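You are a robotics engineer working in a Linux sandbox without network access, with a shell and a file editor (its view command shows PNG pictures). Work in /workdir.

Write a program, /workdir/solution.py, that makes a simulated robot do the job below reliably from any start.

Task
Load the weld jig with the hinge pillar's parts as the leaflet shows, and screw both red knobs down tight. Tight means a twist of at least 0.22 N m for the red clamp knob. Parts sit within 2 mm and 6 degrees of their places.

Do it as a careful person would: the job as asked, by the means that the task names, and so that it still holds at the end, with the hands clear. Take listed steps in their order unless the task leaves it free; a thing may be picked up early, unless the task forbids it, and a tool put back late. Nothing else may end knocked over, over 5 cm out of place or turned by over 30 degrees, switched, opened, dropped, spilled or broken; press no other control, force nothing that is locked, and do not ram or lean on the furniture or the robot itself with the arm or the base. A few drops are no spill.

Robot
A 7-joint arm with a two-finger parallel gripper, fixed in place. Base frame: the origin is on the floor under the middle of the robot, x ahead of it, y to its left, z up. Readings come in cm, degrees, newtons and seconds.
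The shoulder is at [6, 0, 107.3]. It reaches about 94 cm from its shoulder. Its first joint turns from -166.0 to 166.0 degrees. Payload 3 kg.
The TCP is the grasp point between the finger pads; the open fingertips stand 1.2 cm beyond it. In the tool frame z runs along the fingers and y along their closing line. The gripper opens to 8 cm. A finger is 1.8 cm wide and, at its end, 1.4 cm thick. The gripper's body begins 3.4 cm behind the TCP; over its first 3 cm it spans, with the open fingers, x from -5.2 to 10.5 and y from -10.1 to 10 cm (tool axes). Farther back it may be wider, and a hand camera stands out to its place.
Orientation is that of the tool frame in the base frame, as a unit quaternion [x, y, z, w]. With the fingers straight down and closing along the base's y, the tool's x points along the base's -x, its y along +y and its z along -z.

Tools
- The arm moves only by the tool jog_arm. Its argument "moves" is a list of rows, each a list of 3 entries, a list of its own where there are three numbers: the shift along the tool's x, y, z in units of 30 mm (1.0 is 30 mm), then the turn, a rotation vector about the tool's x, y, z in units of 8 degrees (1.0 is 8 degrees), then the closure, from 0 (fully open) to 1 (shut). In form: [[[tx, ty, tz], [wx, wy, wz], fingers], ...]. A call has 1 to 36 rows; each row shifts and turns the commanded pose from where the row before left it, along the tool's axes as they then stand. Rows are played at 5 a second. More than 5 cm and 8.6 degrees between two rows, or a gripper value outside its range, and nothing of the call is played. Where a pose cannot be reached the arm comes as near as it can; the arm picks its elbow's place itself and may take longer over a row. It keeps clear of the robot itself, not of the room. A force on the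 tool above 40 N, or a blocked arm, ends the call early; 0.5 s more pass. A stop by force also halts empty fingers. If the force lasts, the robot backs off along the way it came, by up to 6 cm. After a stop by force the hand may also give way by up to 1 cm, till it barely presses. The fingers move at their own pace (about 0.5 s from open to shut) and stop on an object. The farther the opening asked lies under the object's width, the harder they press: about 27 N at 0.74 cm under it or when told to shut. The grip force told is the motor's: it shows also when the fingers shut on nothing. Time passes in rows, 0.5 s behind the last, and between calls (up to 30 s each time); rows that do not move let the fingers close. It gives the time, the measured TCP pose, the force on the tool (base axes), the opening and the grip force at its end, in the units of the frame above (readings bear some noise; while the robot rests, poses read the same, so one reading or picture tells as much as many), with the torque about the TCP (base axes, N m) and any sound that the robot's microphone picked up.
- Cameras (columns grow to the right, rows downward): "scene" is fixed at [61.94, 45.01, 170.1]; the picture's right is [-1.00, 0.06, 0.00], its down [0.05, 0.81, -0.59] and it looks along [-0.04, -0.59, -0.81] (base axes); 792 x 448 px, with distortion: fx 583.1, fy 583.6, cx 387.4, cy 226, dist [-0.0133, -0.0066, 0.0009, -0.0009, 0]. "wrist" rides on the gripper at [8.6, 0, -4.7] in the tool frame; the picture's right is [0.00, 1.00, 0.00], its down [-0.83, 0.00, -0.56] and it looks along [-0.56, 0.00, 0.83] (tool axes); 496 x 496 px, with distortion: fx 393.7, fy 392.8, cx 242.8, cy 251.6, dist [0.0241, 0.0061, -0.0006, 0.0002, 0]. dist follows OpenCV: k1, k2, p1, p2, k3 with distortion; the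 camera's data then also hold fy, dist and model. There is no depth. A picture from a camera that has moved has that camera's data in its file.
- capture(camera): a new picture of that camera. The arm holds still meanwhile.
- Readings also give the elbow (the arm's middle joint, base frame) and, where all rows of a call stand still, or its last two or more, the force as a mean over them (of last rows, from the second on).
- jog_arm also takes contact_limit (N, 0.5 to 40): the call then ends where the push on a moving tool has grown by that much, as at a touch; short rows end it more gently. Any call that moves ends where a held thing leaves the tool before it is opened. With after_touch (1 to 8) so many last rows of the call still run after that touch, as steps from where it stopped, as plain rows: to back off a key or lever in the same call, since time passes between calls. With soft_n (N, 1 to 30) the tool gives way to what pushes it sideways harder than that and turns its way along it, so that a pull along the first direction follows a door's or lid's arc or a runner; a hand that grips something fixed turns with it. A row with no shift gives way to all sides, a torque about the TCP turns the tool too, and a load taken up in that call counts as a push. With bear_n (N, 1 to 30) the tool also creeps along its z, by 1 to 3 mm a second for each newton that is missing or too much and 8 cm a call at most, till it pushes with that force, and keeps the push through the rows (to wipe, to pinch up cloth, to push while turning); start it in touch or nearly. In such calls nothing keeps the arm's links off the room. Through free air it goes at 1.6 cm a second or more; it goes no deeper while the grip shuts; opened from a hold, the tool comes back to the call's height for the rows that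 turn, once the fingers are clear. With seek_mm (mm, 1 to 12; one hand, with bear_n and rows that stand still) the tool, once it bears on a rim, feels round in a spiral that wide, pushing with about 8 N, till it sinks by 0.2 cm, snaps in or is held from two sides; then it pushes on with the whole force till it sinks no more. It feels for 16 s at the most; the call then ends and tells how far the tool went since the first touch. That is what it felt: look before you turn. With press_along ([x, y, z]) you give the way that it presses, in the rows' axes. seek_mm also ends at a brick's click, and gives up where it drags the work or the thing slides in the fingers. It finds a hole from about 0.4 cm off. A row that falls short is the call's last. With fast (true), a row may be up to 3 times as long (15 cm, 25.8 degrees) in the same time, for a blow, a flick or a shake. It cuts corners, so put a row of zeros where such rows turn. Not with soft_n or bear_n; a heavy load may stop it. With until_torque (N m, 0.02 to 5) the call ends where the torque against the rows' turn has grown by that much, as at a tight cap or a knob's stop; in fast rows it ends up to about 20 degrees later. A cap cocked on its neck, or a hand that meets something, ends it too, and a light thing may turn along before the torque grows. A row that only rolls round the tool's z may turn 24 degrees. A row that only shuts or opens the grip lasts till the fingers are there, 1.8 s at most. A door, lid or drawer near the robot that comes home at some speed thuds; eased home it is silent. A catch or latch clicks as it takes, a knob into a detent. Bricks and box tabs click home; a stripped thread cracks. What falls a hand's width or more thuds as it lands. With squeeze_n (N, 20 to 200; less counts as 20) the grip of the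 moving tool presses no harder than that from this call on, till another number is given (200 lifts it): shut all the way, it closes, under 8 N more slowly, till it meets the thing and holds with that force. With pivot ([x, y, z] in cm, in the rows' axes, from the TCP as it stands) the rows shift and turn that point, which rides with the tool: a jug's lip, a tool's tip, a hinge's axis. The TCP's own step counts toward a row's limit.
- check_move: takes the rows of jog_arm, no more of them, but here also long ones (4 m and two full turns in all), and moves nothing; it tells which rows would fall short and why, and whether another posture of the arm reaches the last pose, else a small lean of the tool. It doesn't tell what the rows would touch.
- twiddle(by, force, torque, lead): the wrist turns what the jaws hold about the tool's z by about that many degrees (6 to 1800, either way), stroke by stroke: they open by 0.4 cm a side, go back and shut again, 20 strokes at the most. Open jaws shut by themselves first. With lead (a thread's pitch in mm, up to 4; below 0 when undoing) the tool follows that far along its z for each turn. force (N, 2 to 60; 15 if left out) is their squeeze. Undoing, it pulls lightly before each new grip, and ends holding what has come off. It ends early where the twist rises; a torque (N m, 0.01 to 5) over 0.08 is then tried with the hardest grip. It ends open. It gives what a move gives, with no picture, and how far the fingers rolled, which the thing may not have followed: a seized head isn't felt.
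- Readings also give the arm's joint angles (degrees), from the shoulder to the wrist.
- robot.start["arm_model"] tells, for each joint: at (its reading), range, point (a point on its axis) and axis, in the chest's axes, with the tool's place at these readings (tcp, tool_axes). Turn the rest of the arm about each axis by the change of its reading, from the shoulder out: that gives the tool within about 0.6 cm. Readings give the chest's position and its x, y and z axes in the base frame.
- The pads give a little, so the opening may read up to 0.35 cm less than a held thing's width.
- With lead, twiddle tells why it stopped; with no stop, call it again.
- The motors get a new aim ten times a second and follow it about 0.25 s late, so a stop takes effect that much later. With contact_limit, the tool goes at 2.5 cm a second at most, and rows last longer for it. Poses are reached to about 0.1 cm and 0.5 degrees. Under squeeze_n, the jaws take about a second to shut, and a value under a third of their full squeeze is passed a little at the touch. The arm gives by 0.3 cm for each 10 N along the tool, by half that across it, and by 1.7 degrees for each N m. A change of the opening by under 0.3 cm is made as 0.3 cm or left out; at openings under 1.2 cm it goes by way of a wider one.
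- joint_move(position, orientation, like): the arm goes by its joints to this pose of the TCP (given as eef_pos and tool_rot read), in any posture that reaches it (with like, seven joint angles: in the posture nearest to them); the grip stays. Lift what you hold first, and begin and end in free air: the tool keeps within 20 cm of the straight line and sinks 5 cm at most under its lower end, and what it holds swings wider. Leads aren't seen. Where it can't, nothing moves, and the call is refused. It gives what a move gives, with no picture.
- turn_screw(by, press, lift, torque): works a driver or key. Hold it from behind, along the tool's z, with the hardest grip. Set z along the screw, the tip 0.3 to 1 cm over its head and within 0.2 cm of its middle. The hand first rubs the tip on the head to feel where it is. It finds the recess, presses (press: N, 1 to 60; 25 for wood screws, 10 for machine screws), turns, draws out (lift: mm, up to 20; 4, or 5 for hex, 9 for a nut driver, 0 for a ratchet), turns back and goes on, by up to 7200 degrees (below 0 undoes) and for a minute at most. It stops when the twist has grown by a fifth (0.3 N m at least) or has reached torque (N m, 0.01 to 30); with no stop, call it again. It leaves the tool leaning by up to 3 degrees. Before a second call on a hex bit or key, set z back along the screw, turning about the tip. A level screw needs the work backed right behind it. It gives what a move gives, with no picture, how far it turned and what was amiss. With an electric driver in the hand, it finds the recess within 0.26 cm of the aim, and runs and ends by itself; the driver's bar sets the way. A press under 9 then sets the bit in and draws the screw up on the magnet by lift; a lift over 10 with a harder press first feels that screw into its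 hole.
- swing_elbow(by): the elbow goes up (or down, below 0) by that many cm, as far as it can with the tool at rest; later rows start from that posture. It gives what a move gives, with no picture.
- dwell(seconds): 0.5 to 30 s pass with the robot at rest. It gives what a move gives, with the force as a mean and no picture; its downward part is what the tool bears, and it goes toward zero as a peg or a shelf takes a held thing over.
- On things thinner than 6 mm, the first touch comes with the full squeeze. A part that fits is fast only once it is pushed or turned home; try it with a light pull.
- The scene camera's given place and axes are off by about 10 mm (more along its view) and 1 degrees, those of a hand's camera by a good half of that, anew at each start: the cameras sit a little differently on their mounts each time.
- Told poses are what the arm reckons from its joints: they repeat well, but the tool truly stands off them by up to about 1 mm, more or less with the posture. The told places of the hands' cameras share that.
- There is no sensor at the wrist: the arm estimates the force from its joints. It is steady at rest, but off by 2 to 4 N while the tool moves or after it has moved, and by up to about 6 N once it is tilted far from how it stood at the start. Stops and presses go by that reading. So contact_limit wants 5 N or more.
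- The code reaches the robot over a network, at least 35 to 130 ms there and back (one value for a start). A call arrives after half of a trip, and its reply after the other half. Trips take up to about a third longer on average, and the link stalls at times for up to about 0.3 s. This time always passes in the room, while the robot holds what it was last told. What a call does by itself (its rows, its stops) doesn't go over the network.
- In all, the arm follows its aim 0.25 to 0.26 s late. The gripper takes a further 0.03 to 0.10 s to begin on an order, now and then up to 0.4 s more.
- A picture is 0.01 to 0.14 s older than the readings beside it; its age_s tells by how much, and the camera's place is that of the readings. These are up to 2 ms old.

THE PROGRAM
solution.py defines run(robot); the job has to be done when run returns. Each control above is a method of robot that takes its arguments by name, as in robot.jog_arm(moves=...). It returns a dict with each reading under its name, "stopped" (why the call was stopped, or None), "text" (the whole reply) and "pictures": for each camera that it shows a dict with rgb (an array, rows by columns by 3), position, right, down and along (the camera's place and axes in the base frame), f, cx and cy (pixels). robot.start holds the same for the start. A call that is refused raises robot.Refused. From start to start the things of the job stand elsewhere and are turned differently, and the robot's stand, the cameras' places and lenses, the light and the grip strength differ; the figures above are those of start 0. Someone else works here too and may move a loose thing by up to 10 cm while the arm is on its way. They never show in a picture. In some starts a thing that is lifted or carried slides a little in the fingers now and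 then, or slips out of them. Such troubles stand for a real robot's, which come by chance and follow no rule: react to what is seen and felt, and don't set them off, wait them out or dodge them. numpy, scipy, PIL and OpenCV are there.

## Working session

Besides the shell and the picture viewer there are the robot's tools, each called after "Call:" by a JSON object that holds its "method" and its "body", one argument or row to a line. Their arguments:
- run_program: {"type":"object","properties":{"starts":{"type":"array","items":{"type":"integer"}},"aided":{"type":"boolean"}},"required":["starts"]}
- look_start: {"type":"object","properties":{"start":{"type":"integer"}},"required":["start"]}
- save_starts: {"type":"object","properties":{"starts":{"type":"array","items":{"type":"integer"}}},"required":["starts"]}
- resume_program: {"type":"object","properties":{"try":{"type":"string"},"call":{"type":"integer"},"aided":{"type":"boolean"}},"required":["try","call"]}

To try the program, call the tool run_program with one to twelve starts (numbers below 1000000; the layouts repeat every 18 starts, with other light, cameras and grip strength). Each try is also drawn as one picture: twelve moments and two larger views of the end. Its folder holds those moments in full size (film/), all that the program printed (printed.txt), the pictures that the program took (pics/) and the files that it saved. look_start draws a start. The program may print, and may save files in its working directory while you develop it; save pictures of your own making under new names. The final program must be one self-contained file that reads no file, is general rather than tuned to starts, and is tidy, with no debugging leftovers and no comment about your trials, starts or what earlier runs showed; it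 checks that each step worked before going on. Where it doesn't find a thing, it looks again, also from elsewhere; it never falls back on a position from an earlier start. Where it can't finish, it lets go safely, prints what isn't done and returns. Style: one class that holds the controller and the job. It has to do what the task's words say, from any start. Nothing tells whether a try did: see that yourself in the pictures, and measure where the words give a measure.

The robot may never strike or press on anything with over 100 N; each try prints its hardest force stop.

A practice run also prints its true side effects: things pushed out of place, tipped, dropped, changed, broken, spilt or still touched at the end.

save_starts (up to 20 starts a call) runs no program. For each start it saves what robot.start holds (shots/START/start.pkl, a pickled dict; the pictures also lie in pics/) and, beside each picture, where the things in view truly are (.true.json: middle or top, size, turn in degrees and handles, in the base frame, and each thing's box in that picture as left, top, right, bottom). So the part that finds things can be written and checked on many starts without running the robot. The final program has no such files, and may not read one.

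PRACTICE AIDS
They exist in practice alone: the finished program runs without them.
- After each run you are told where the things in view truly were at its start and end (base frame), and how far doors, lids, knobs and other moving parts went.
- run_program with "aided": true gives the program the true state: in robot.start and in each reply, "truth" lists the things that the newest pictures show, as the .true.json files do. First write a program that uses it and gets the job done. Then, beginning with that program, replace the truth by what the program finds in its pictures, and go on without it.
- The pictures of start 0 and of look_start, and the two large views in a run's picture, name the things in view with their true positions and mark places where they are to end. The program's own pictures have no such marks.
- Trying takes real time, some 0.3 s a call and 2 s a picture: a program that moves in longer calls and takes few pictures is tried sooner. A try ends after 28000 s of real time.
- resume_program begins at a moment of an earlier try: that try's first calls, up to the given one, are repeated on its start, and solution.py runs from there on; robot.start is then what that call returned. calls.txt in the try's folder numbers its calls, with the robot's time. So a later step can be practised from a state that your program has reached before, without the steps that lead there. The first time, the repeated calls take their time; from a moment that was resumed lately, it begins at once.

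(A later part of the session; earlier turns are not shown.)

```bash
cd /workdir; grep -v "^  #" runs/010_start13/verbose.txt | grep -v "settled\|felt True" | cut -c1-230 | sed 's/  */ /g' | tail -n +8
```

```text
 locate jig share 0.82 moved [ 0.28 0.41 0.34 0.28 -0.43 -0.04] jig-frame [-0.41 0.29 0.34 0.43 0.28 -0.04] [0.3s]
 calibrated True jig [ 54.466 6.891 73.961 0. -0. -90.019] mount [-0.096 -0.073 0.413 -0.199 0.398 0.252] bias [-0.058 -0.05 0.022] cam [ 8.579 -0. -4.731] [2.5s]
 survey [('channel', 0.92), ('closing plate', 0.92), ('hinge plate', 0.78), ('hinge plate', 0.71), ('saddle', 0.7), ('bridge', 0.66), ('bridge', 0.62), ('bulkhead', 0.65), ('bulkhead', 0.68), ('knob', 0.76), ('knob', 0.84), ('nut
 plan channel r 58.3 cost 0.69 tcp [0. 0. 2.85] pick [140. -0. 0.] put [262. -0. -0.] [0.6 0.37 0.6 0.6 ] [0.1s]
 locate channel share 0.84 moved [-0.01 0.04 0. 0. -0. 0.04] jig-frame [-31.31 -4.39 0. -0. -0. -89.3 ] truth-est [0.02 0.1 0.06] yaw 0.3 tilt 0 [0.2s]
 locate channel share 0.66 moved [-0.01 0.02 -0.01 -0.57 -0.36 0.13] jig-frame [-31.29 -4.37 2.84 -0.01 0.67 -89.4 ] truth-est [0. 0.03 0.02] yaw 0.4 tilt 0 [0.1s]
 pick channel True #39 [0.5s]
 locate channel share 0.75 moved [ 0.03 -0.01 -0.05 -0.11 0.51 0.05] jig-frame [ 0.05 0.07 9.76 0.11 -0.13 -0.18] truth-est [0.07 0.06 0.01] yaw 0.2 tilt 1 [0.1s]
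 locate channel share 0.46 moved [ 0.08 -0.02 -0. 0.35 1.61 0.11] jig-frame [ 0.01 0.05 2.37 0.42 -1.41 -0.2 ] truth-est [-0. 0.08 -0.01] yaw 0.2 tilt 1 [0.1s]
 locate channel share 0.88 moved [-0.01 0.04 0.02 0.04 0.01 0.15] jig-frame [-0.04 -0.01 2.22 -0.01 0.04 0.15] truth-est [0.05 0.07 0.05] yaw -0.1 tilt 0 [0.2s]
 insert (0, 0, 2.2, 0) True #50 [0.7s]
 plan hinge plate r 68.1 cost 1.53 tcp [2.95 2. 2.05] pick [125. 15. -3.] put [188. 0. 15.] [0.6 0.34 0.33 0.6 ] [0.5s]
 locate hinge plate share 0.72 moved [-0.05 0.12 0. -0. -0. 0.15] jig-frame [ 52.61 1.86 -0. -0. -0. -100.4 ] truth-est [0.04 0.07 0.04] yaw 0.4 tilt 0 [0.1s]
 locate hinge plate share 0.65 moved [-0.03 0. -0.01 0.24 -0.05 -0.11] jig-frame [ 52.61 1.86 3. -0.13 -0.26 -100.2 ] truth-est [0.04 0.08 0.04] yaw 0.2 tilt 0 [0.1s]
 pick hinge plate True #61 [0.4s]
 locate hinge plate share 0.69 moved [-0. -0. 0.01 0.08 0.08 -0.08] jig-frame [10.64 -0.05 6.1 0.03 -0.24 -0.11] truth-est [-0.01 0.09 0.04] yaw 0.1 tilt 0 [0.2s]
 locate hinge plate share 0.65 moved [ 0.02 -0.01 -0.02 0.12 0.05 0.13] jig-frame [10.64 -0. 2.42 0.2 -0.25 -0.08] truth-est [0.05 0.09 0.02] yaw 0.1 tilt 0 [0.1s]
 locate hinge plate share 0.85 moved [-0.04 -0.06 -0.02 -0.08 -0.23 0.01] jig-frame [10.66 -0.04 2.33 0.23 -0.08 0.01] truth-est [0.08 0.12 0.1 ] yaw 0.0 tilt 0 [0.1s]
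 insert (10.6, 0, 2.35, 0) True #75 [0.7s]
 plan hinge plate r 37.8 cost 1.72 tcp [ 2.95 -2. 2.05] pick [109. 15. -3.] put [158. 0. 15.] [0.6 0.32 0.33 0.6 ] [0.4s]
 locate hinge plate share 0.73 moved [-0.02 0.06 0. 0. 0. -0.16] jig-frame [ 25.91 -15.8 -0. -0. 0. 76.93] truth-est [0. 0.07 0.04] yaw 0.1 tilt 0 [0.1s]
 locate hinge plate share 0.68 moved [ 0.01 -0.01 -0. 0.12 0.21 0.15] jig-frame [ 25.92 -15.77 2.97 0.07 0.2 76.86] truth-est [0.07 0.08 0.07] yaw 0.2 tilt 0 [0.1s]
 pick hinge plate True #88 [0.4s]
 locate hinge plate share 0.67 moved [-0. 0. 0.02 -0.03 -0.15 0.09] jig-frame [-10.59 -0.02 6.15 0.04 -0.18 179.87] truth-est [-0.04 0.07 0.09] yaw 0.2 tilt 0 [0.1s]
 locate hinge plate share 0.65 moved [-0.02 0. -0. -0.1 -0.06 -0.01] jig-frame [ -10.59 0.07 2.46 -0.34 0.15 -179.68] truth-est [-0.03 0.07 0.08] yaw -0.3 tilt 0 [0.1s]
 locate hinge plate share 0.77 moved [ 0.06 0.01 0.04 -0.45 -0.55 0.19] jig-frame [ -10.61 0.06 2.39 0.7 0.86 -179.81] truth-est [-0.02 0.04 0.05] yaw -0.2 tilt 0 [0.1s]
 insert (-10.6, 0, 2.35, 180) True #102 [0.6s]
 plan nut r 48.5 cost 1.72 tcp [-0.2 0. 1.62] pick [182. -0. 0.] put [169. -0. -0.] [0.32 0.19 0.2 0.6 ] [2.6s]
 locate nut share 0.76 moved [ 0. 0.12 -0. 0. 0. 0.03] jig-frame [ 20.51 -1.93 -0. -0. -0. -104.84] truth-est [0.07 0.12 0.01] yaw -70.1 tilt 0 [0.1s]
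 locate nut share 0.71 moved [-0.11 0. -0.01 -0.04 -1.45 0. ] jig-frame [ 20.54 -1.88 3.02 1.31 0.98 -104.8 ] truth-est [-0.07 0.14 0.1 ] yaw -70.2 tilt 0 [0.1s]
 pick nut True #111 [0.5s]
 locate nut share 0.68 moved [ 0.01 0. -0.01 0. -0.07 0. ] jig-frame [ 10.55 1.64 6.2 -0.04 0.49 -104.67] truth-est [-0.1 0.07 0.11] yaw -70.3 tilt 1 [0.1s]
 locate nut share 0.62 moved [-0.27 0. 0.13 -0.02 -1.48 0. ] jig-frame [ 10.67 1.9 2.71 1.46 1.01 -104.64] truth-est [-0.25 0.18 0.21] yaw -70.3 tilt 1 [0.1s]
 locate nut share 0.79 moved [ 0.1 -0.01 -0.09 0.24 -0.04 0. ] jig-frame [ 10.61 1.7 2.56 -0.19 0.21 -105. ] truth-est [-0.06 0.12 0.16] yaw -71.0 tilt 0 [0.1s]
 insert (10.6, 1.6, 2.65, 0) True #125 [0.7s]
 plan nut r 33.1 cost 1.59 tcp [0. 0. 1.62] pick [160. 0. -0.] put [176. -0. -0.] [0.6 0.15 0.2 0.6 ] [1.9s]
 locate nut share 0.77 moved [ 0.06 0.08 -0. 0. -0. -0.01] jig-frame [ 12.77 -15.8 0. -0. -0. -119.98] truth-est [0.04 0.08 0.01] yaw -10.0 tilt 0 [0.1s]
 locate nut share 0.68 moved [-0.11 -0. -0. 0.14 -1.35 0. ] jig-frame [ 12.83 -15.73 2.98 1.51 0.66 -120.01] truth-est [-0.02 0.12 0.03] yaw -10.0 tilt 0 [0.1s]
 pick nut True #138 [0.4s]
 locate nut share 0.69 moved [ 0.03 0. -0.02 -0.21 -0. -0.01] jig-frame [-10.53 1.71 6.24 -0.22 0.3 -75.3 ] truth-est [-0.08 0.08 0.07] yaw -10.7 tilt 1 [0.2s]
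 locate nut share 0.60 moved [-0.15 0. 0.06 -0.01 -1.07 -0. ] jig-frame [-10.66 1.81 2.7 0.64 1.02 -75.31] truth-est [-0.17 0.05 0.12] yaw -10.7 tilt 1 [0.1s]
 locate nut share 0.81 moved [ 0.03 0. -0.04 0.21 0.33 0.01] jig-frame [-10.6 1.63 2.61 -0.42 -0.04 -74.99] truth-est [-0. 0.11 0.1 ] yaw -11.0 tilt 0 [0.1s]
 insert (-10.6, 1.6, 2.65, 0) True #148 [0.7s]
 plan nut r 37.7 cost 2.20 tcp [-0.4 -0. 1.62] pick [166. -0. 7.] put [130. 4. 6.] [0.47 0.19 0.18 0.6 ] [1.3s]
 locate nut share 0.74 moved [ 0.06 0.1 -0. 0. -0. 0.06] jig-frame [ -2.44 -11.83 0. -0. -0. -89.92] truth-est [-0.04 0.06 0.01] yaw 31.9 tilt 0 [0.1s]
 locate nut share 0.71 moved [-0.01 0. 0.01 0.05 -0.55 0.02] jig-frame [ -2.42 -11.82 3.01 0.52 0.43 -89.88] truth-est [-0.04 0.08 0. ] yaw 31.9 tilt 0 [0.1s]
 pick nut True #160 [0.4s]
 locate nut share 0.74 moved [ 0.03 0.01 -0.02 -0.08 -0.03 0.01] jig-frame [ -10.64 -1.68 6.29 -0.03 0.3 -119.89] truth-est [0.01 0.07 0.02] yaw 31.9 tilt 1 [0.1s]
 locate nut share 0.76 moved [-0.16 -0. 0.07 0.25 -1.35 0.05] jig-frame [ -10.51 -1.48 2.62 1.54 0.78 -120.34] truth-est [-0.08 0.19 0.1 ] yaw 32.4 tilt 1 [0.1s]
 locate nut share 0.79 moved [ 0.08 -0.05 -0.12 -0.61 -0.01 0.01] jig-frame [ -10.55 -1.52 2.53 0.64 -0.35 -119.99] truth-est [-0.05 0.15 0.18] yaw 32.0 tilt 0 [0.1s]
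 insert (-10.6, -1.6, 2.65, 0) True #171 [0.7s]
 plan nut r 50.8 cost 1.71 tcp [0. 0. 1.62] pick [189. 0. -0.] put [200. -0. -0.] [0.47 0.18 0.2 0.6 ] [0.8s]
 locate nut share 0.76 moved [ 0.04 0.08 -0. -0. -0. 0. ] jig-frame [-22.72 -7.06 0. -0. 0. -44.98] truth-est [-0.02 0.08 0.01] yaw -46.0 tilt 0 [0.1s]
 locate nut share 0.69 moved [-0.09 0. -0.04 -0.12 -1.3 -0. ] jig-frame [-22.76 -6.94 3. 0.39 1.27 -45. ] truth-est [-0.02 -0.04 0.02] yaw -46.0 tilt 0 [0.1s]
 pick nut True #184 [0.4s]
 locate nut share 0.62 moved [ 0.03 0. -0.03 -0.01 -0.38 -0. ] jig-frame [ 10.6 -1.52 6.27 0.47 0.47 -74.81] truth-est [-0.04 0.01 0.04] yaw -46.2 tilt 1 [0.1s]
 locate nut share 0.57 moved [-0.06 0. 0.04 0.5 -1.97 0.02] jig-frame [ 10.56 -1.51 2.71 2. 1.35 -75.09] truth-est [-0.03 0.07 0.1 ] yaw -45.9 tilt 2 [0.1s]
 locate nut share 0.76 moved [ 0.07 0.01 -0.14 0.53 -0.06 0. ] jig-frame [ 10.59 -1.53 2.51 -0.3 0.49 -75. ] truth-est [-0.03 0.11 0.21] yaw -46.0 tilt 0 [0.1s]
 insert (10.6, -1.6, 2.65, 0) True #198 [0.6s]
 plan bulkhead r 59.4 cost 1.05 tcp [1.4 2. 2.05] pick [173. -11. 10.] put [176. 0. 15.] [0.6 0.34 0.45 0.6 ] [0.6s]
 locate bulkhead share 0.77 moved [-0. 0.02 -0. 0. 0. -0.24] jig-frame [-41.69 -14.19 0. -0. 0. 45.51] truth-est [0.01 0.01 0.04] yaw -0.5 tilt 0 [0.1s]
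 locate bulkhead share 0.76 moved [-0. 0.03 0.07 -0.69 -0. -0.07] jig-frame [-41.66 -14.23 2.94 -0.24 0.71 45.34] truth-est [0.03 0.06 0.1 ] yaw -0.3 tilt 0 [0.1s]
 pick bulkhead True #210 [0.4s]
 locate bulkhead share 0.78 moved [ 0.05 -0.03 -0.09 0.56 0.28 0.13] jig-frame [ 1.57 0.12 6.28 0.16 -0.35 0.29] truth-est [ 0.02 0.02 -0.04] yaw -0.3 tilt 1 [0.1s]
 locate bulkhead share 0.75 moved [ 0.01 0.01 0.03 -0.14 0.01 -0.03] jig-frame [ 1.57 0. 2.43 0.45 0.14 -0.2 ] truth-est [0.04 0.03 0.01] yaw 0.2 tilt 1 [0.1s]
 locate bulkhead share 0.83 moved [ 0.03 0.02 0.02 0.15 -0.38 -0.19] jig-frame [ 1.58 0.03 2.37 0.38 0.15 -0.19] truth-est [0.01 0.04 0.07] yaw 0.2 tilt 0 [0.1s]
 insert (1.6, 0, 2.35, 0) True #224 [0.6s]
 plan bulkhead r 70.9 cost 1.27 tcp [ 1.4 -2. 2.05] pick [114. 5. 14.] put [169. 0. 15.] [0.6 0.34 0.41 0.6 ] [0.6s]
 locate bulkhead share 0.74 moved [ 0.04 -0.03 -0. -0. 0. -0.19] jig-frame [-46.41 -1.76 0. 0. 0. 161.56] truth-est [0.03 0.05 0.04] yaw 0.5 tilt 0 [0.1s]
 locate bulkhead share 0.76 moved [-0.02 -0.02 0.05 0.8 -0.05 0.26] jig-frame [-46.27 -1.72 2.91 -1.21 -0.02 161.5 ] truth-est [-0.01 0.08 0.13] yaw 0.5 tilt 0 [0.1s]
 pick bulkhead True #233 [0.4s]
 locate bulkhead share 0.69 moved [ 0.03 0.02 -0.08 -0.4 0.03 -0.05] jig-frame [ -1.65 0.06 6.16 0.69 -0.17 179.74] truth-est [-0.02 0.12 -0.02] yaw 0.3 tilt 1 [0.1s]
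 locate bulkhead share 0.81 moved [-0.04 -0.02 0.06 0.43 -0.57 0. ] jig-frame [ -1.62 -0. 2.4 0.47 0.68 -179.6 ] truth-est [0.05 0.04 0.04] yaw -0.4 tilt 0 [0.1s]
 locate bulkhead share 0.72 moved [ 0.03 -0.02 -0.02 -0.14 -0.38 0.35] jig-frame [ -1.58 0.03 2.33 0.23 0.6 -179.65] truth-est [0.02 0.07 0.11] yaw -0.3 tilt 0 [0.1s]
 insert (-1.6, 0, 2.35, 180) True #247 [0.7s]
 plan tube r 42.9 cost 0.79 tcp [0. 0. 3.45] pick [173. -2. 7.] put [225. -6. 4.] [0.6 0.37 0.6 0.6 ] [3.1s]
 locate tube share 0.64 moved [-0.1 0.03 0. -0. -0. 0. ] jig-frame [ -9.12 -8.74 0. -0. 0. -74.98] truth-est [0.07 0.09 0.04] yaw 15.0 tilt 0 [0.1s]
 locate tube share 0.67 moved [-0.08 -0.02 -0.03 0.19 -1.35 0.03] jig-frame [ -9.05 -8.65 3. 1.04 1.1 -74.96] truth-est [0.03 0.06 0.04] yaw 15.0 tilt 0 [0.1s]
 pick tube True #261 [0.4s]
 locate tube share 0.69 moved [ 0.07 0.02 -0.01 -0.19 1.6 -0.03] jig-frame [ -5.75 0.03 9.85 -0.49 -1.57 -30.31] truth-est [ 0.07 0.11 -0.01] yaw 14.3 tilt 1 [0.1s]
 locate tube share 0.72 moved [-0.03 0.01 -0.02 -0.04 -1.7 -0.01] jig-frame [ -5.82 0.04 2.5 0.43 1.42 -30.14] truth-est [ 0.12 0.13 -0.06] yaw 15.2 tilt 0 [0.1s]
 locate tube share 0.75 moved [ 0.09 0.05 0.02 1.06 -0.85 0. ] jig-frame [ -5.85 0.09 2.37 0.55 1.26 -29.99] truth-est [ 0.08 0.1 -0.03] yaw 14.0 tilt 0 [0.1s]
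 insert (-5.8, 0, 2.35, 0) True #275 [0.6s]
 plan tube r 62.8 cost 0.59 tcp [0. 0. 3.6] pick [181. 0. -0.] put [239. -0. -0.] [0.6 0.5 0.6 0.6] [1.8s]
 locate tube share 0.58 moved [-0.06 0.09 0. -0. -0. -0. ] jig-frame [ 23.98 11.89 -0. -0. -0. -104.99] truth-est [0.05 0.1 0.04] yaw -6.0 tilt 0 [0.1s]
 locate tube share 0.63 moved [-0.04 0.01 -0.01 -0.33 -0.1 0. ] jig-frame [ 23.91 11.96 2.98 -0.05 0.33 -104.97] truth-est [-0.01 0.14 0.06] yaw -6.0 tilt 0 [0.1s]
 pick tube True #285 [0.4s]
 locate tube share 0.64 moved [ 0.01 -0. -0. 0.1 0.17 -0. ] jig-frame [ 5.84 0.09 9.89 0.05 -0.03 -30.3 ] truth-est [0.05 0.05 0.05] yaw -5.7 tilt 0 [0.1s]
 locate tube share 0.64 moved [-0.03 0. -0.01 -0.14 -1.65 -0. ] jig-frame [ 5.75 -0.01 2.41 0.21 1.58 -30.15] truth-est [0.07 0.11 0.03] yaw -5.8 tilt 0 [0.1s]
 locate tube share 0.81 moved [-0.01 0.01 0.12 0.87 -0.58 0. ] jig-frame [ 5.79 -0.01 2.47 0.34 1. -30. ] truth-est [ 0.06 0.13 -0.13] yaw -6.0 tilt 0 [0.1s]
 insert (5.8, 0, 2.35, 0) True #299 [0.7s]
 plan closing plate r 54.1 cost 1.13 tcp [0. 0. 1.6] pick [229. -0. 0.] put [262. -0. -0.] [0.6 0.48 0.25 0.6 ] [0.3s]
 locate closing plate share 0.78 moved [-0. 0.1 0. 0. -0. 0. ] jig-frame [ 32.22 -0.73 -0. -0. 0. -68.83] truth-est [-0.02 0.03 0.24] yaw -0.2 tilt 0 [0.2s]
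 locate closing plate share 0.64 moved [ 0.03 0. -0.06 -0.05 -0.21 0.15] jig-frame [ 32.27 -0.8 3.03 0.1 0.24 -68.82] truth-est [0.05 0.08 0.21] yaw -0.2 tilt 0 [0.1s]
 pick closing plate True #311 [0.5s]
 locate closing plate share 0.70 moved [0.02 0. 0.01 0.14 0.18 0.23] jig-frame [-0. 0.04 8.51 0.21 -0.2 -0.25] truth-est [-0. 0. 0.13] yaw 0.3 tilt 0 [0.2s]
 locate closing plate share 0.72 moved [-0.01 0.01 -0. 0.01 -0.27 -0.09] jig-frame [0.01 0.01 5.22 0.18 0.39 0.06] truth-est [0.03 0.02 0.22] yaw -0.0 tilt 0 [0.2s]
 locate closing plate share 0.76 moved [-0.01 -0.02 0.05 0.08 0.01 0.09] jig-frame [ 0.02 -0.01 5.2 -0.01 0.08 0.09] truth-est [0.04 0.03 0.14] yaw -0.1 tilt 0 [0.3s]
 insert (0, 0, 5.15, 0) True #325 [1.0s]
 plan saddle r 58.7 cost 1.07 tcp [ 0. -0. 1.65] pick [139. 0. -0.] put [262. -0. -0.] [0.6 0.26 0.27 0.6 ] [0.1s]
 locate saddle share 0.73 moved [-0.02 0.04 0. 0. -0. -0.03] jig-frame [ 51.49 -10.36 -0. 0. 0. 179.7 ] truth-est [0.11 0.09 0.04] yaw 0.3 tilt 0 [0.1s]
 locate saddle share 0.70 moved [ 0.02 -0. -0.07 -0.09 -0.09 -0.29] jig-frame [ 51.5 -10.43 3.07 0.1 0.24 -179.93] truth-est [ 0.08 0.11 -0.03] yaw -0.1 tilt 0 [0.1s]
 pick saddle True #336 [0.5s]
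 locate saddle share 0.62 moved [0. 0.01 0. 0.16 0.06 0.14] jig-frame [-0.1 -0.1 7.44 0.31 -0.45 -0.27] truth-est [ 0.03 0. -0. ] yaw 0.3 tilt 1 [0.1s]
 locate saddle share 0.69 moved [ 0. -0. -0. 0.02 -0.03 0.04] jig-frame [ 0.05 -0. 5.4 -0. -0.13 0.17] truth-est [ 0.04 0.06 -0.06] yaw -0.2 tilt 0 [0.1s]
 locate saddle share 0.70 moved [-0.02 -0.04 0.06 -0.3 0.03 0.27] jig-frame [ 0.04 -0.02 5.36 -0.03 -0.3 0.27] truth-est [ 0.06 0.04 -0.02] yaw -0.2 tilt 0 [0.1s]
 insert (0, 0, 5.3, 0) True #351 [0.7s]
 plan bridge r 64.9 cost 0.65 tcp [ 0. -0. 2.8] pick [135. -0. 0.] put [179. -0. -0.] [0.6 0.25 0.6 0.6 ] [0.3s]
 locate bridge share 0.86 moved [-0.03 0.02 0. -0. -0. 0.1 ] jig-frame [-11.52 13.81 -0. 0. 0. 151.61] truth-est [0.02 0.1 0.04] yaw 0.4 tilt 0 [0.1s]
 locate bridge share 0.85 moved [-0.01 0. -0.04 -0.02 -0.46 -0.03] jig-frame [-11.53 13.83 3.09 -0.27 -0.69 151.63] truth-est [ 0.01 0.08 -0.05] yaw 0.4 tilt 0 [0.1s]
 pick bridge True #362 [0.5s]
 locate bridge share 0.78 moved [-0.01 0.01 0. -0.32 0.02 -0.06] jig-frame [ 5.82 -0.01 8.36 0.28 0.03 179.64] truth-est [ 0.05 0.04 -0.02] yaw 0.4 tilt 1 [0.1s]
 locate bridge share 0.83 moved [-0. -0.01 -0. 0.15 -0.04 0.11] jig-frame [ 5.83 -0.03 5.43 0.4 0.6 -179.99] truth-est [-0.03 0.03 0.01] yaw 0.0 tilt 0 [0.2s]
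 locate bridge share 0.88 moved [ 0.04 -0.01 0.02 0.15 -0.23 0.01] jig-frame [ 5.81 0.04 5.32 -0.23 0.36 -179.99] truth-est [-0. 0.02 0.02] yaw 0.0 tilt 0 [0.2s]
 insert (5.8, 0, 5.3, 0) True #372 [0.8s]
 plan bridge r 61.7 cost 0.73 tcp [-0. -0.5 2.8] pick [232. -0. -0.] put [165. -0. -0.] [0.5 0.24 0.6 0.6 ] [0.2s]
 locate bridge share 0.88 moved [-0.03 0.1 0. 0. -0. -0.04] jig-frame [ 7.7 13.21 -0. -0. -0. -128.6 ] truth-est [0.03 0.02 0.04] yaw -0.4 tilt 0 [0.1s]
 locate bridge share 0.81 moved [-0.03 -0.01 -0.05 0. -0.64 -0.09] jig-frame [ 7.65 13.2 3. -0.26 0.71 -128.6 ] truth-est [ 0.04 0.07 -0.06] yaw -0.4 tilt 0 [0.1s]
 pick bridge True #385 [0.5s]
 locate bridge share 0.80 moved [-0.01 -0. 0. 0.06 -0.06 0.07] jig-frame [ -5.71 0.04 8.44 -0.33 -0.22 -179.81] truth-est [-0.02 0.11 -0. ] yaw -0.2 tilt 1 [0.2s]
 locate bridge share 0.83 moved [ 0. 0.01 0. -0.2 0.02 -0.08] jig-frame [ -5.78 0.01 5.42 0.33 -0.23 180. ] truth-est [0.02 0.03 0.02] yaw 0.0 tilt 1 [0.2s]
 locate bridge share 0.89 moved [ 0.05 -0. -0.01 0.17 -0.13 0.04] jig-frame [ -5.8 0.05 5.29 -0.26 0.2 -179.96] truth-est [-0.02 0.01 0.05] yaw -0.0 tilt 0 [0.2s]
 insert (-5.8, 0, 5.3, 0) True #399 [0.8s]
 plan knob r 45.6 cost 0.41 tcp [0. 0. 1.95] pick [176. -0. 0.] put [180. -0. -0.] [0.6 0.6 0.6 0.6] [0.9s]
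 locate knob share 0.81 moved [ 0.07 0.09 -0. -0. -0. 0. ] jig-frame [ 36.5 -13.69 -0. -0. -0. -134.98] truth-est [-0.06 0.11 0.14] yaw 60.0 tilt 0 [0.1s]
 locate knob share 0.72 moved [-0.05 0. -0.02 -0.12 -0.83 0. ] jig-frame [ 36.63 -13.62 3.02 0.93 0.48 -135. ] truth-est [-0.02 0.23 0.12] yaw 60.0 tilt 0 [0.1s]
 pick knob True #413 [0.5s]
 locate knob share 0.66 moved [ 0.01 -0.01 -0.01 0.18 -0.23 0. ] jig-frame [ -5.89 -0.04 9.68 0.28 -0.25 -75.08] truth-est [-0.13 0.01 0.16] yaw 60.1 tilt 1 [0.2s]
 felt False [-0.07 0.02 -0.74 -0.07 0.35 0.11] [0.0s]
 locate knob share 0.80 moved [-0.08 -0.08 0.01 -0.33 0.06 -0. ] jig-frame [ -5.72 -0.08 7.91 0.16 -0.32 -75. ] truth-est [0.11 0.18 0.23] yaw -86.0 tilt 0 [0.1s]
 insert (-5.8, 0, 7.9, 0) True #427 [0.7s]
 plan knob r 69.7 cost 0.03 tcp [0. 0. 1.95] pick [187. -0. -0.] put [179. -0. -0.] [0.6 0.6 0.6 0.6] [0.7s]
pick knob False #428 [0.0s]
 plan knob r 69.7 cost 0.03 tcp [0. 0. 1.95] pick [187. -0. -0.] put [179. -0. -0.] [0.6 0.6 0.6 0.6] [0.6s]
pick knob False #429 [0.0s]
 plan knob r 69.7 cost 0.03 tcp [0. 0. 1.95] pick [187. -0. -0.] put [179. -0. -0.] [0.6 0.6 0.6 0.6] [0.7s]
pick knob False #430 [0.0s]
Not done: knob
end 430 calls 92 pics 47 s cpu
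```

View /workdir/runs/010_start13/film.png

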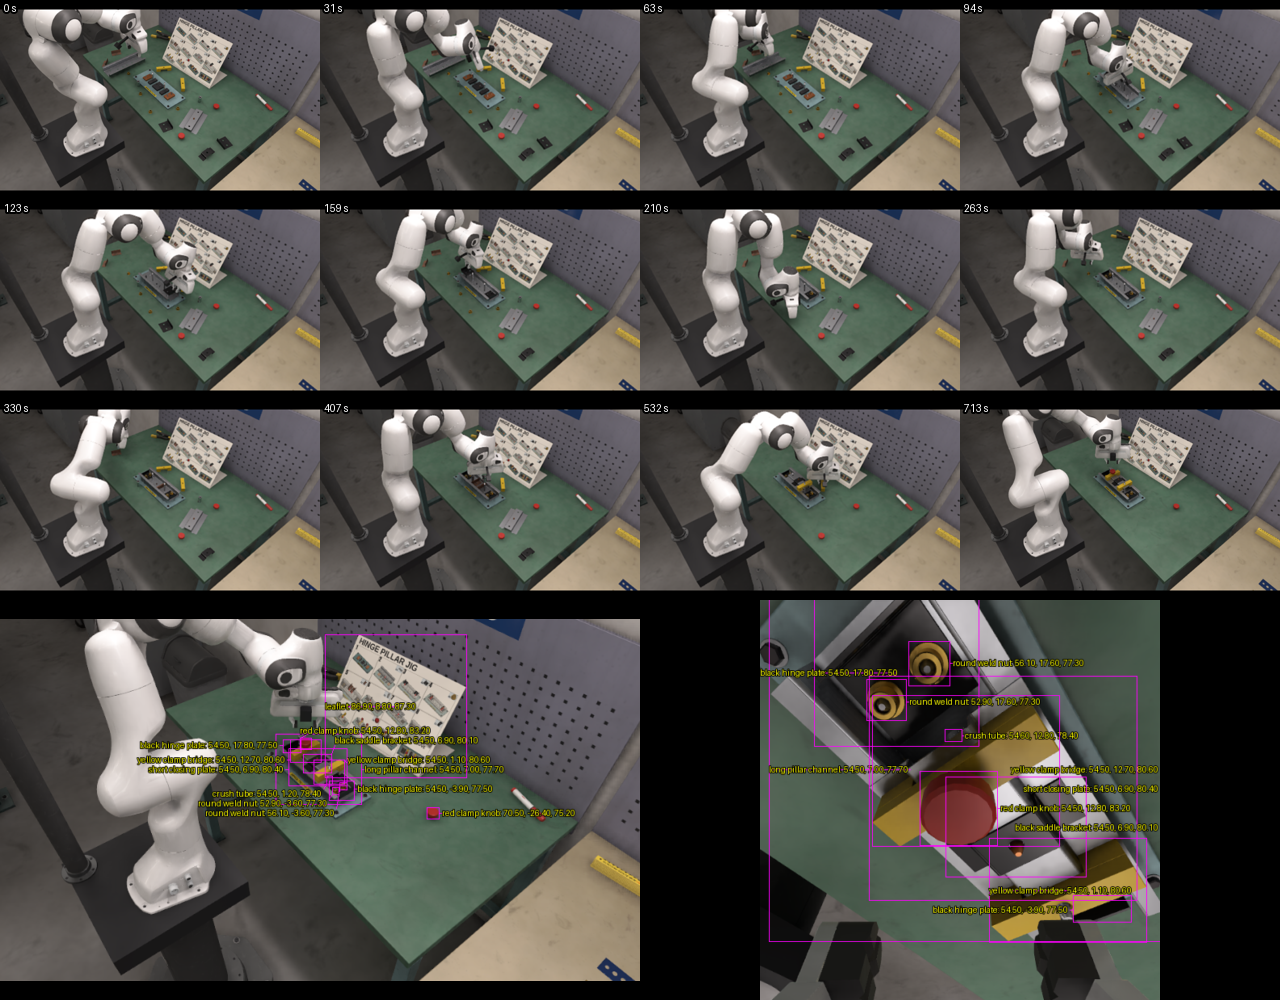

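```bash
cd /workdir; tail -n 32 runs/010_start13/verbose.txt | cut -c1-520 | grep "#4[12]"; ls -la --time-style=full-iso solution.py runs/010_start13/film.png; grep "settled" runs/010_start13/verbose.txt | awk 'NR%4==0' | head -14; grep "felt" runs/010_start13/verbose.txt | awk 'NR%3==0' | head -24; sed -n '/#61 /,/#75 /p' runs/010_start13/verbose.txt | grep "#" | cut -c1-200
```

```text
  pick knob True #413 [0.5s]
  #414 jog_arm {'moves': 18} t571.5 p[54.44, 12.84, 85.53] F[-0.3, 0.6, -0.8] gap 3.28 29.7 q[14, 14, 0, 137, 0, 30, 0]  
  #415 look ['check_hold', 'insert']
  #416 jog_arm {'moves': 2, 'contact_limit': 7} t572.8 p[54.5, 12.64, 85.15] F[0.2, 0.2, -1.5] gap 3.28 30.0 q[14, 15, 1, 137, 0, 29, -1]  
  #417 jog_arm {'moves': 1} t573.6 p[54.49, 12.85, 85.14] F[0.1, 0.0, -1.7] gap 3.28 30.2 q[14, 15, 1, 136, 0, 30, 0]  
  #418 jog_arm {'moves': 1} t574.4 p[54.51, 12.68, 85.04] F[-0.5, -0.3, -1.4] gap 3.28 30.1 q[14, 15, 1, 137, 0, 29, 0]  
  #419 jog_arm {'moves': 1} t575.2 p[54.41, 12.76, 85.14] F[-0.1, -0.3, -1.9] gap 3.28 29.8 q[14, 15, 1, 137, 0, 29, 0]  
  #420 jog_arm {'moves': 1} t576.0 p[54.53, 12.68, 85.11] F[0.3, 0.0, -1.5] gap 3.28 30.1 q[14, 15, 1, 136, 0, 30, 0]  
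  #421 jog_arm {'moves': 7, 'contact_limit': 7} t577.3 p[54.57, 12.77, 84.58] F[0.0, 0.1, 0.2] gap 3.28 30.1 q[14, 16, 1, 136, 0, 30, 0] stopped in row 4: the force on the tool changed by as much as was asked; the commanded pose now lies on the row's line, as far along as the tool got ["stopped in row 4: the force on the tool changed by as much as was asked; the commanded pose now lies on the row's line, as far along as the tool got"]
  #422 twiddle {'by': 1800, 'lead': 1.25, 'torque': 0.3} t641.7 p[54.55, 12.78, 84.23] F[0.3, 0.0, -1.2] gap 5.1 0.0 q[61, 23, -44, 135, 31, 33, 119]  ['mean force: [0.17, -0.04, -1.4]', 'fingers rolled: 1040.0', 'strokes: 7']
  #423 twiddle {'by': 1800, 'lead': 1.25, 'torque': 0.3} t705.2 p[54.47, 12.73, 84.02] F[0.4, 0.3, -2.1] gap 5.1 0.1 q[62, 24, -44, 135, 32, 33, 119]  ['mean force: [0.69, 0.6, -1.86]', 'fingers rolled: 900.0', 'strokes: 6']
  #424 jog_arm {'moves': 1} t706.1 p[54.47, 12.72, 84.02] F[0.5, 0.3, -2.0] gap 4.1 0.1 q[62, 24, -44, 135, 32, 33, 119]  ['mean force: [0.46, 0.14, -1.98]']
  #425 jog_arm {'moves': 5} t707.7 p[54.52, 12.72, 87.05] F[-1.2, -0.5, -3.4] gap 4.1 0.1 q[72, 22, -56, 135, 32, 37, 119]  
  #426 jog_arm {'moves': 2} t708.7 p[54.51, 12.76, 90.99] F[0.2, -0.2, -1.9] gap 4.1 0.0 q[86, 22, -71, 134, 32, 43, 119]  
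  #427 look ['insert', 'g']
  insert (-5.8, 0, 7.9, 0) True #427 [0.7s]
  #428 jog_arm {'moves': 1} t710.5 p[54.54, 12.74, 91.02] F[0.2, -0.3, -1.7] gap 4.6 0.0 q[86, 22, -71, 134, 32, 44, 119]  ['mean force: [0.35, -0.31, -1.85]']
pick knob False #428 [0.0s]
  #429 jog_arm {'moves': 1} t711.9 p[54.54, 12.74, 91.02] F[0.4, -0.4, -1.8] gap 4.6 0.1 q[86, 22, -71, 134, 32, 44, 119]  ['mean force: [0.34, -0.37, -1.72]']
pick knob False #429 [0.0s]
-rw-r--r-- 1 agent agent 1417248 1970-01-01 00:00:00.000000000 +0000 runs/010_start13/film.png
-rw-r--r-- 1 agent agent   57837 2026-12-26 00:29:39.913033656 +0000 solution.py
  settled [ 0.02  0.08 -0.05 -0.14  0.12 -0.29] [0.0s]
  settled [ 0.03 -0.06 -0.   -0.07  0.31 -0.4 ] [0.0s]
  settled [ 0.04 -0.02 -0.    0.06  0.09  0.2 ] [0.0s]
  settled [-0.02 -0.02  0.04  0.24 -0.05 -0.15] [0.0s]
  settled [ 0.05  0.02  0.01  0.04 -0.11 -0.03] [0.0s]
  settled [-0.01 -0.01  0.03  0.37 -0.01  0.28] [0.0s]
  settled [-0.05 -0.05  0.04 -0.06  0.01 -0.09] [0.0s]
  settled [ 0.02 -0.01 -0.01  0.13  0.1   0.05] [0.0s]
  settled [ 0.07 -0.07  0.06 -0.19 -0.06 -0.06] [0.0s]
  settled [ 0.01  0.01 -0.02 -0.05  0.25 -0.03] [0.0s]
  settled [ 0.04 -0.02 -0.06  0.2  -0.16  0.35] [0.0s]
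  settled [-0.02 -0.06 -0.02 -0.07  0.35  0.11] [0.0s]
  felt True [ 0.02  0.02 -0.01 -0.11  0.12 -0.23] [0.0s]
  felt True [-0.07 -0.02  0.02  0.12 -0.42 -0.11] [0.0s]
  felt True [ 0.01  0.07 -0.07 -0.17  0.23 -0.16] [0.0s]
  felt True [-0.03  0.02 -0.1  -0.05 -0.2   0.25] [0.0s]
  felt True [ 0.01  0.02 -0.02 -0.06 -0.04 -0.28] [0.0s]
  felt True [ 0.04 -0.05  0.08  0.04 -0.03  0.2 ] [0.0s]
  felt True [-0.02  0.03  0.07 -0.06 -0.22  0.13] [0.0s]
  felt True [-0.06  0.03 -0.04  0.29 -0.32 -0.19] [0.0s]
  felt True [-0.05 -0.05  0.02  0.1  -0.05  0.19] [0.0s]
  felt True [ 0.01  0.    0.05 -0.27 -0.04  0.29] [0.0s]
  felt True [-0.07  0.06 -0.09 -0.05  0.18 -0.28] [0.0s]
  felt True [-0.07 -0.04 -0.01  0.04  0.09 -0.08] [0.0s]
  felt True [-0.    0.01  0.01 -0.07  0.33  0.11] [0.0s]
  felt True [ 0.   -0.03 -0.01  0.41 -0.17  0.16] [0.0s]
  felt True [ 0.05 -0.    0.01 -0.07  0.22 -0.33] [0.0s]
  felt True [ 0.03  0.04 -0.04  0.01  0.44 -0.1 ] [0.0s]
  felt True [ 0.02 -0.01 -0.01  0.13  0.1   0.05] [0.0s]
  felt True [-0.02  0.06 -0.01 -0.03 -0.01 -0.1 ] [0.0s]
  felt True [-0.03 -0.06 -0.03  0.    0.    0.29] [0.0s]
  felt True [ 0.01 -0.02  0.02  0.22 -0.14  0.02] [0.0s]
  felt True [ 0.09 -0.03 -0.05 -0.09  0.14 -0.18] [0.0s]
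  felt True [ 0.01 -0.02 -0.02  0.06  0.22 -0.03] [0.0s]
  felt True [ 0.01  0.07  0.01 -0.16  0.04 -0.19] [0.0s]
  felt True [-0.03  0.02  0.01 -0.2   0.16  0.05] [0.0s]
  #61 look ['check_hold', 'pick']
  pick hinge plate True #61 [0.4s]
  #62 jog_arm {'moves': 24} t123.2 p[56.36, -6.63, 82.17] F[-0.8, -0.6, -2.2] gap 0.27 30.4 q[-6, 24, -1, 124, -2, 47, -5]  
  #63 look ['check_hold', 'insert']
  #64 jog_arm {'moves': 4, 'contact_limit': 7} t124.9 p[56.44, -6.64, 80.61] F[-0.5, -0.4, -2.6] gap 0.27 30.5 q[-6, 26, -1, 124, -2, 45, -5]  
  #65 jog_arm {'moves': 1} t125.7 p[56.44, -6.65, 80.57] F[-0.3, 0.6, -2.2] gap 0.27 30.4 q[-6, 26, -1, 123, -2, 46, -5]  
  #66 jog_arm {'moves': 1} t126.5 p[56.43, -6.65, 80.66] F[0.2, 0.4, -2.5] gap 0.27 29.7 q[-6, 26, -1, 124, -2, 45, -6]  
  #67 jog_arm {'moves': 1} t127.3 p[56.38, -6.66, 80.6] F[-0.3, -0.1, -2.3] gap 0.27 30.2 q[-6, 26, -1, 124, -2, 45, -5]  
  #68 jog_arm {'moves': 1} t128.1 p[56.44, -6.52, 80.59] F[-0.1, 0.4, -1.9] gap 0.27 29.4 q[-6, 26, -1, 124, -2, 45, -5]  
  #69 jog_arm {'moves': 7, 'contact_limit': 7} t130.0 p[56.44, -6.55, 79.43] F[0.8, 0.2, -2.3] gap 0.27 30.4 q[-6, 28, -1, 123, -2, 44, -6]  
  #70 jog_arm {'moves': 3, 'contact_limit': 7} t131.2 p[56.4, -6.62, 78.45] F[0.5, -0.6, -1.5] gap 0.27 29.7 q[-6, 29, -1, 123, -2, 43, -5]  
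  #71 look ['check_hold', 'insert']
  #72 jog_arm {'moves': 1} t132.5 p[56.41, -6.63, 78.46] F[0.4, -0.4, -0.7] gap 1.27 0.0 q[-6, 29, -1, 123, -2, 43, -5]  ['mean force: [0.47, -0.47, -0.75]']
  #73 jog_arm {'moves': 5} t134.1 p[56.38, -6.64, 81.46] F[-0.3, 1.7, -1.5] gap 1.27 0.1 q[-6, 25, -1, 124, -2, 46, -5]  
  #74 jog_arm {'moves': 2} t135.0 p[56.91, -6.63, 85.42] F[0.0, -1.2, -1.2] gap 1.27 0.2 q[-6, 21, -1, 123, -2, 51, -5]  
  #75 look ['insert', 'g']
```

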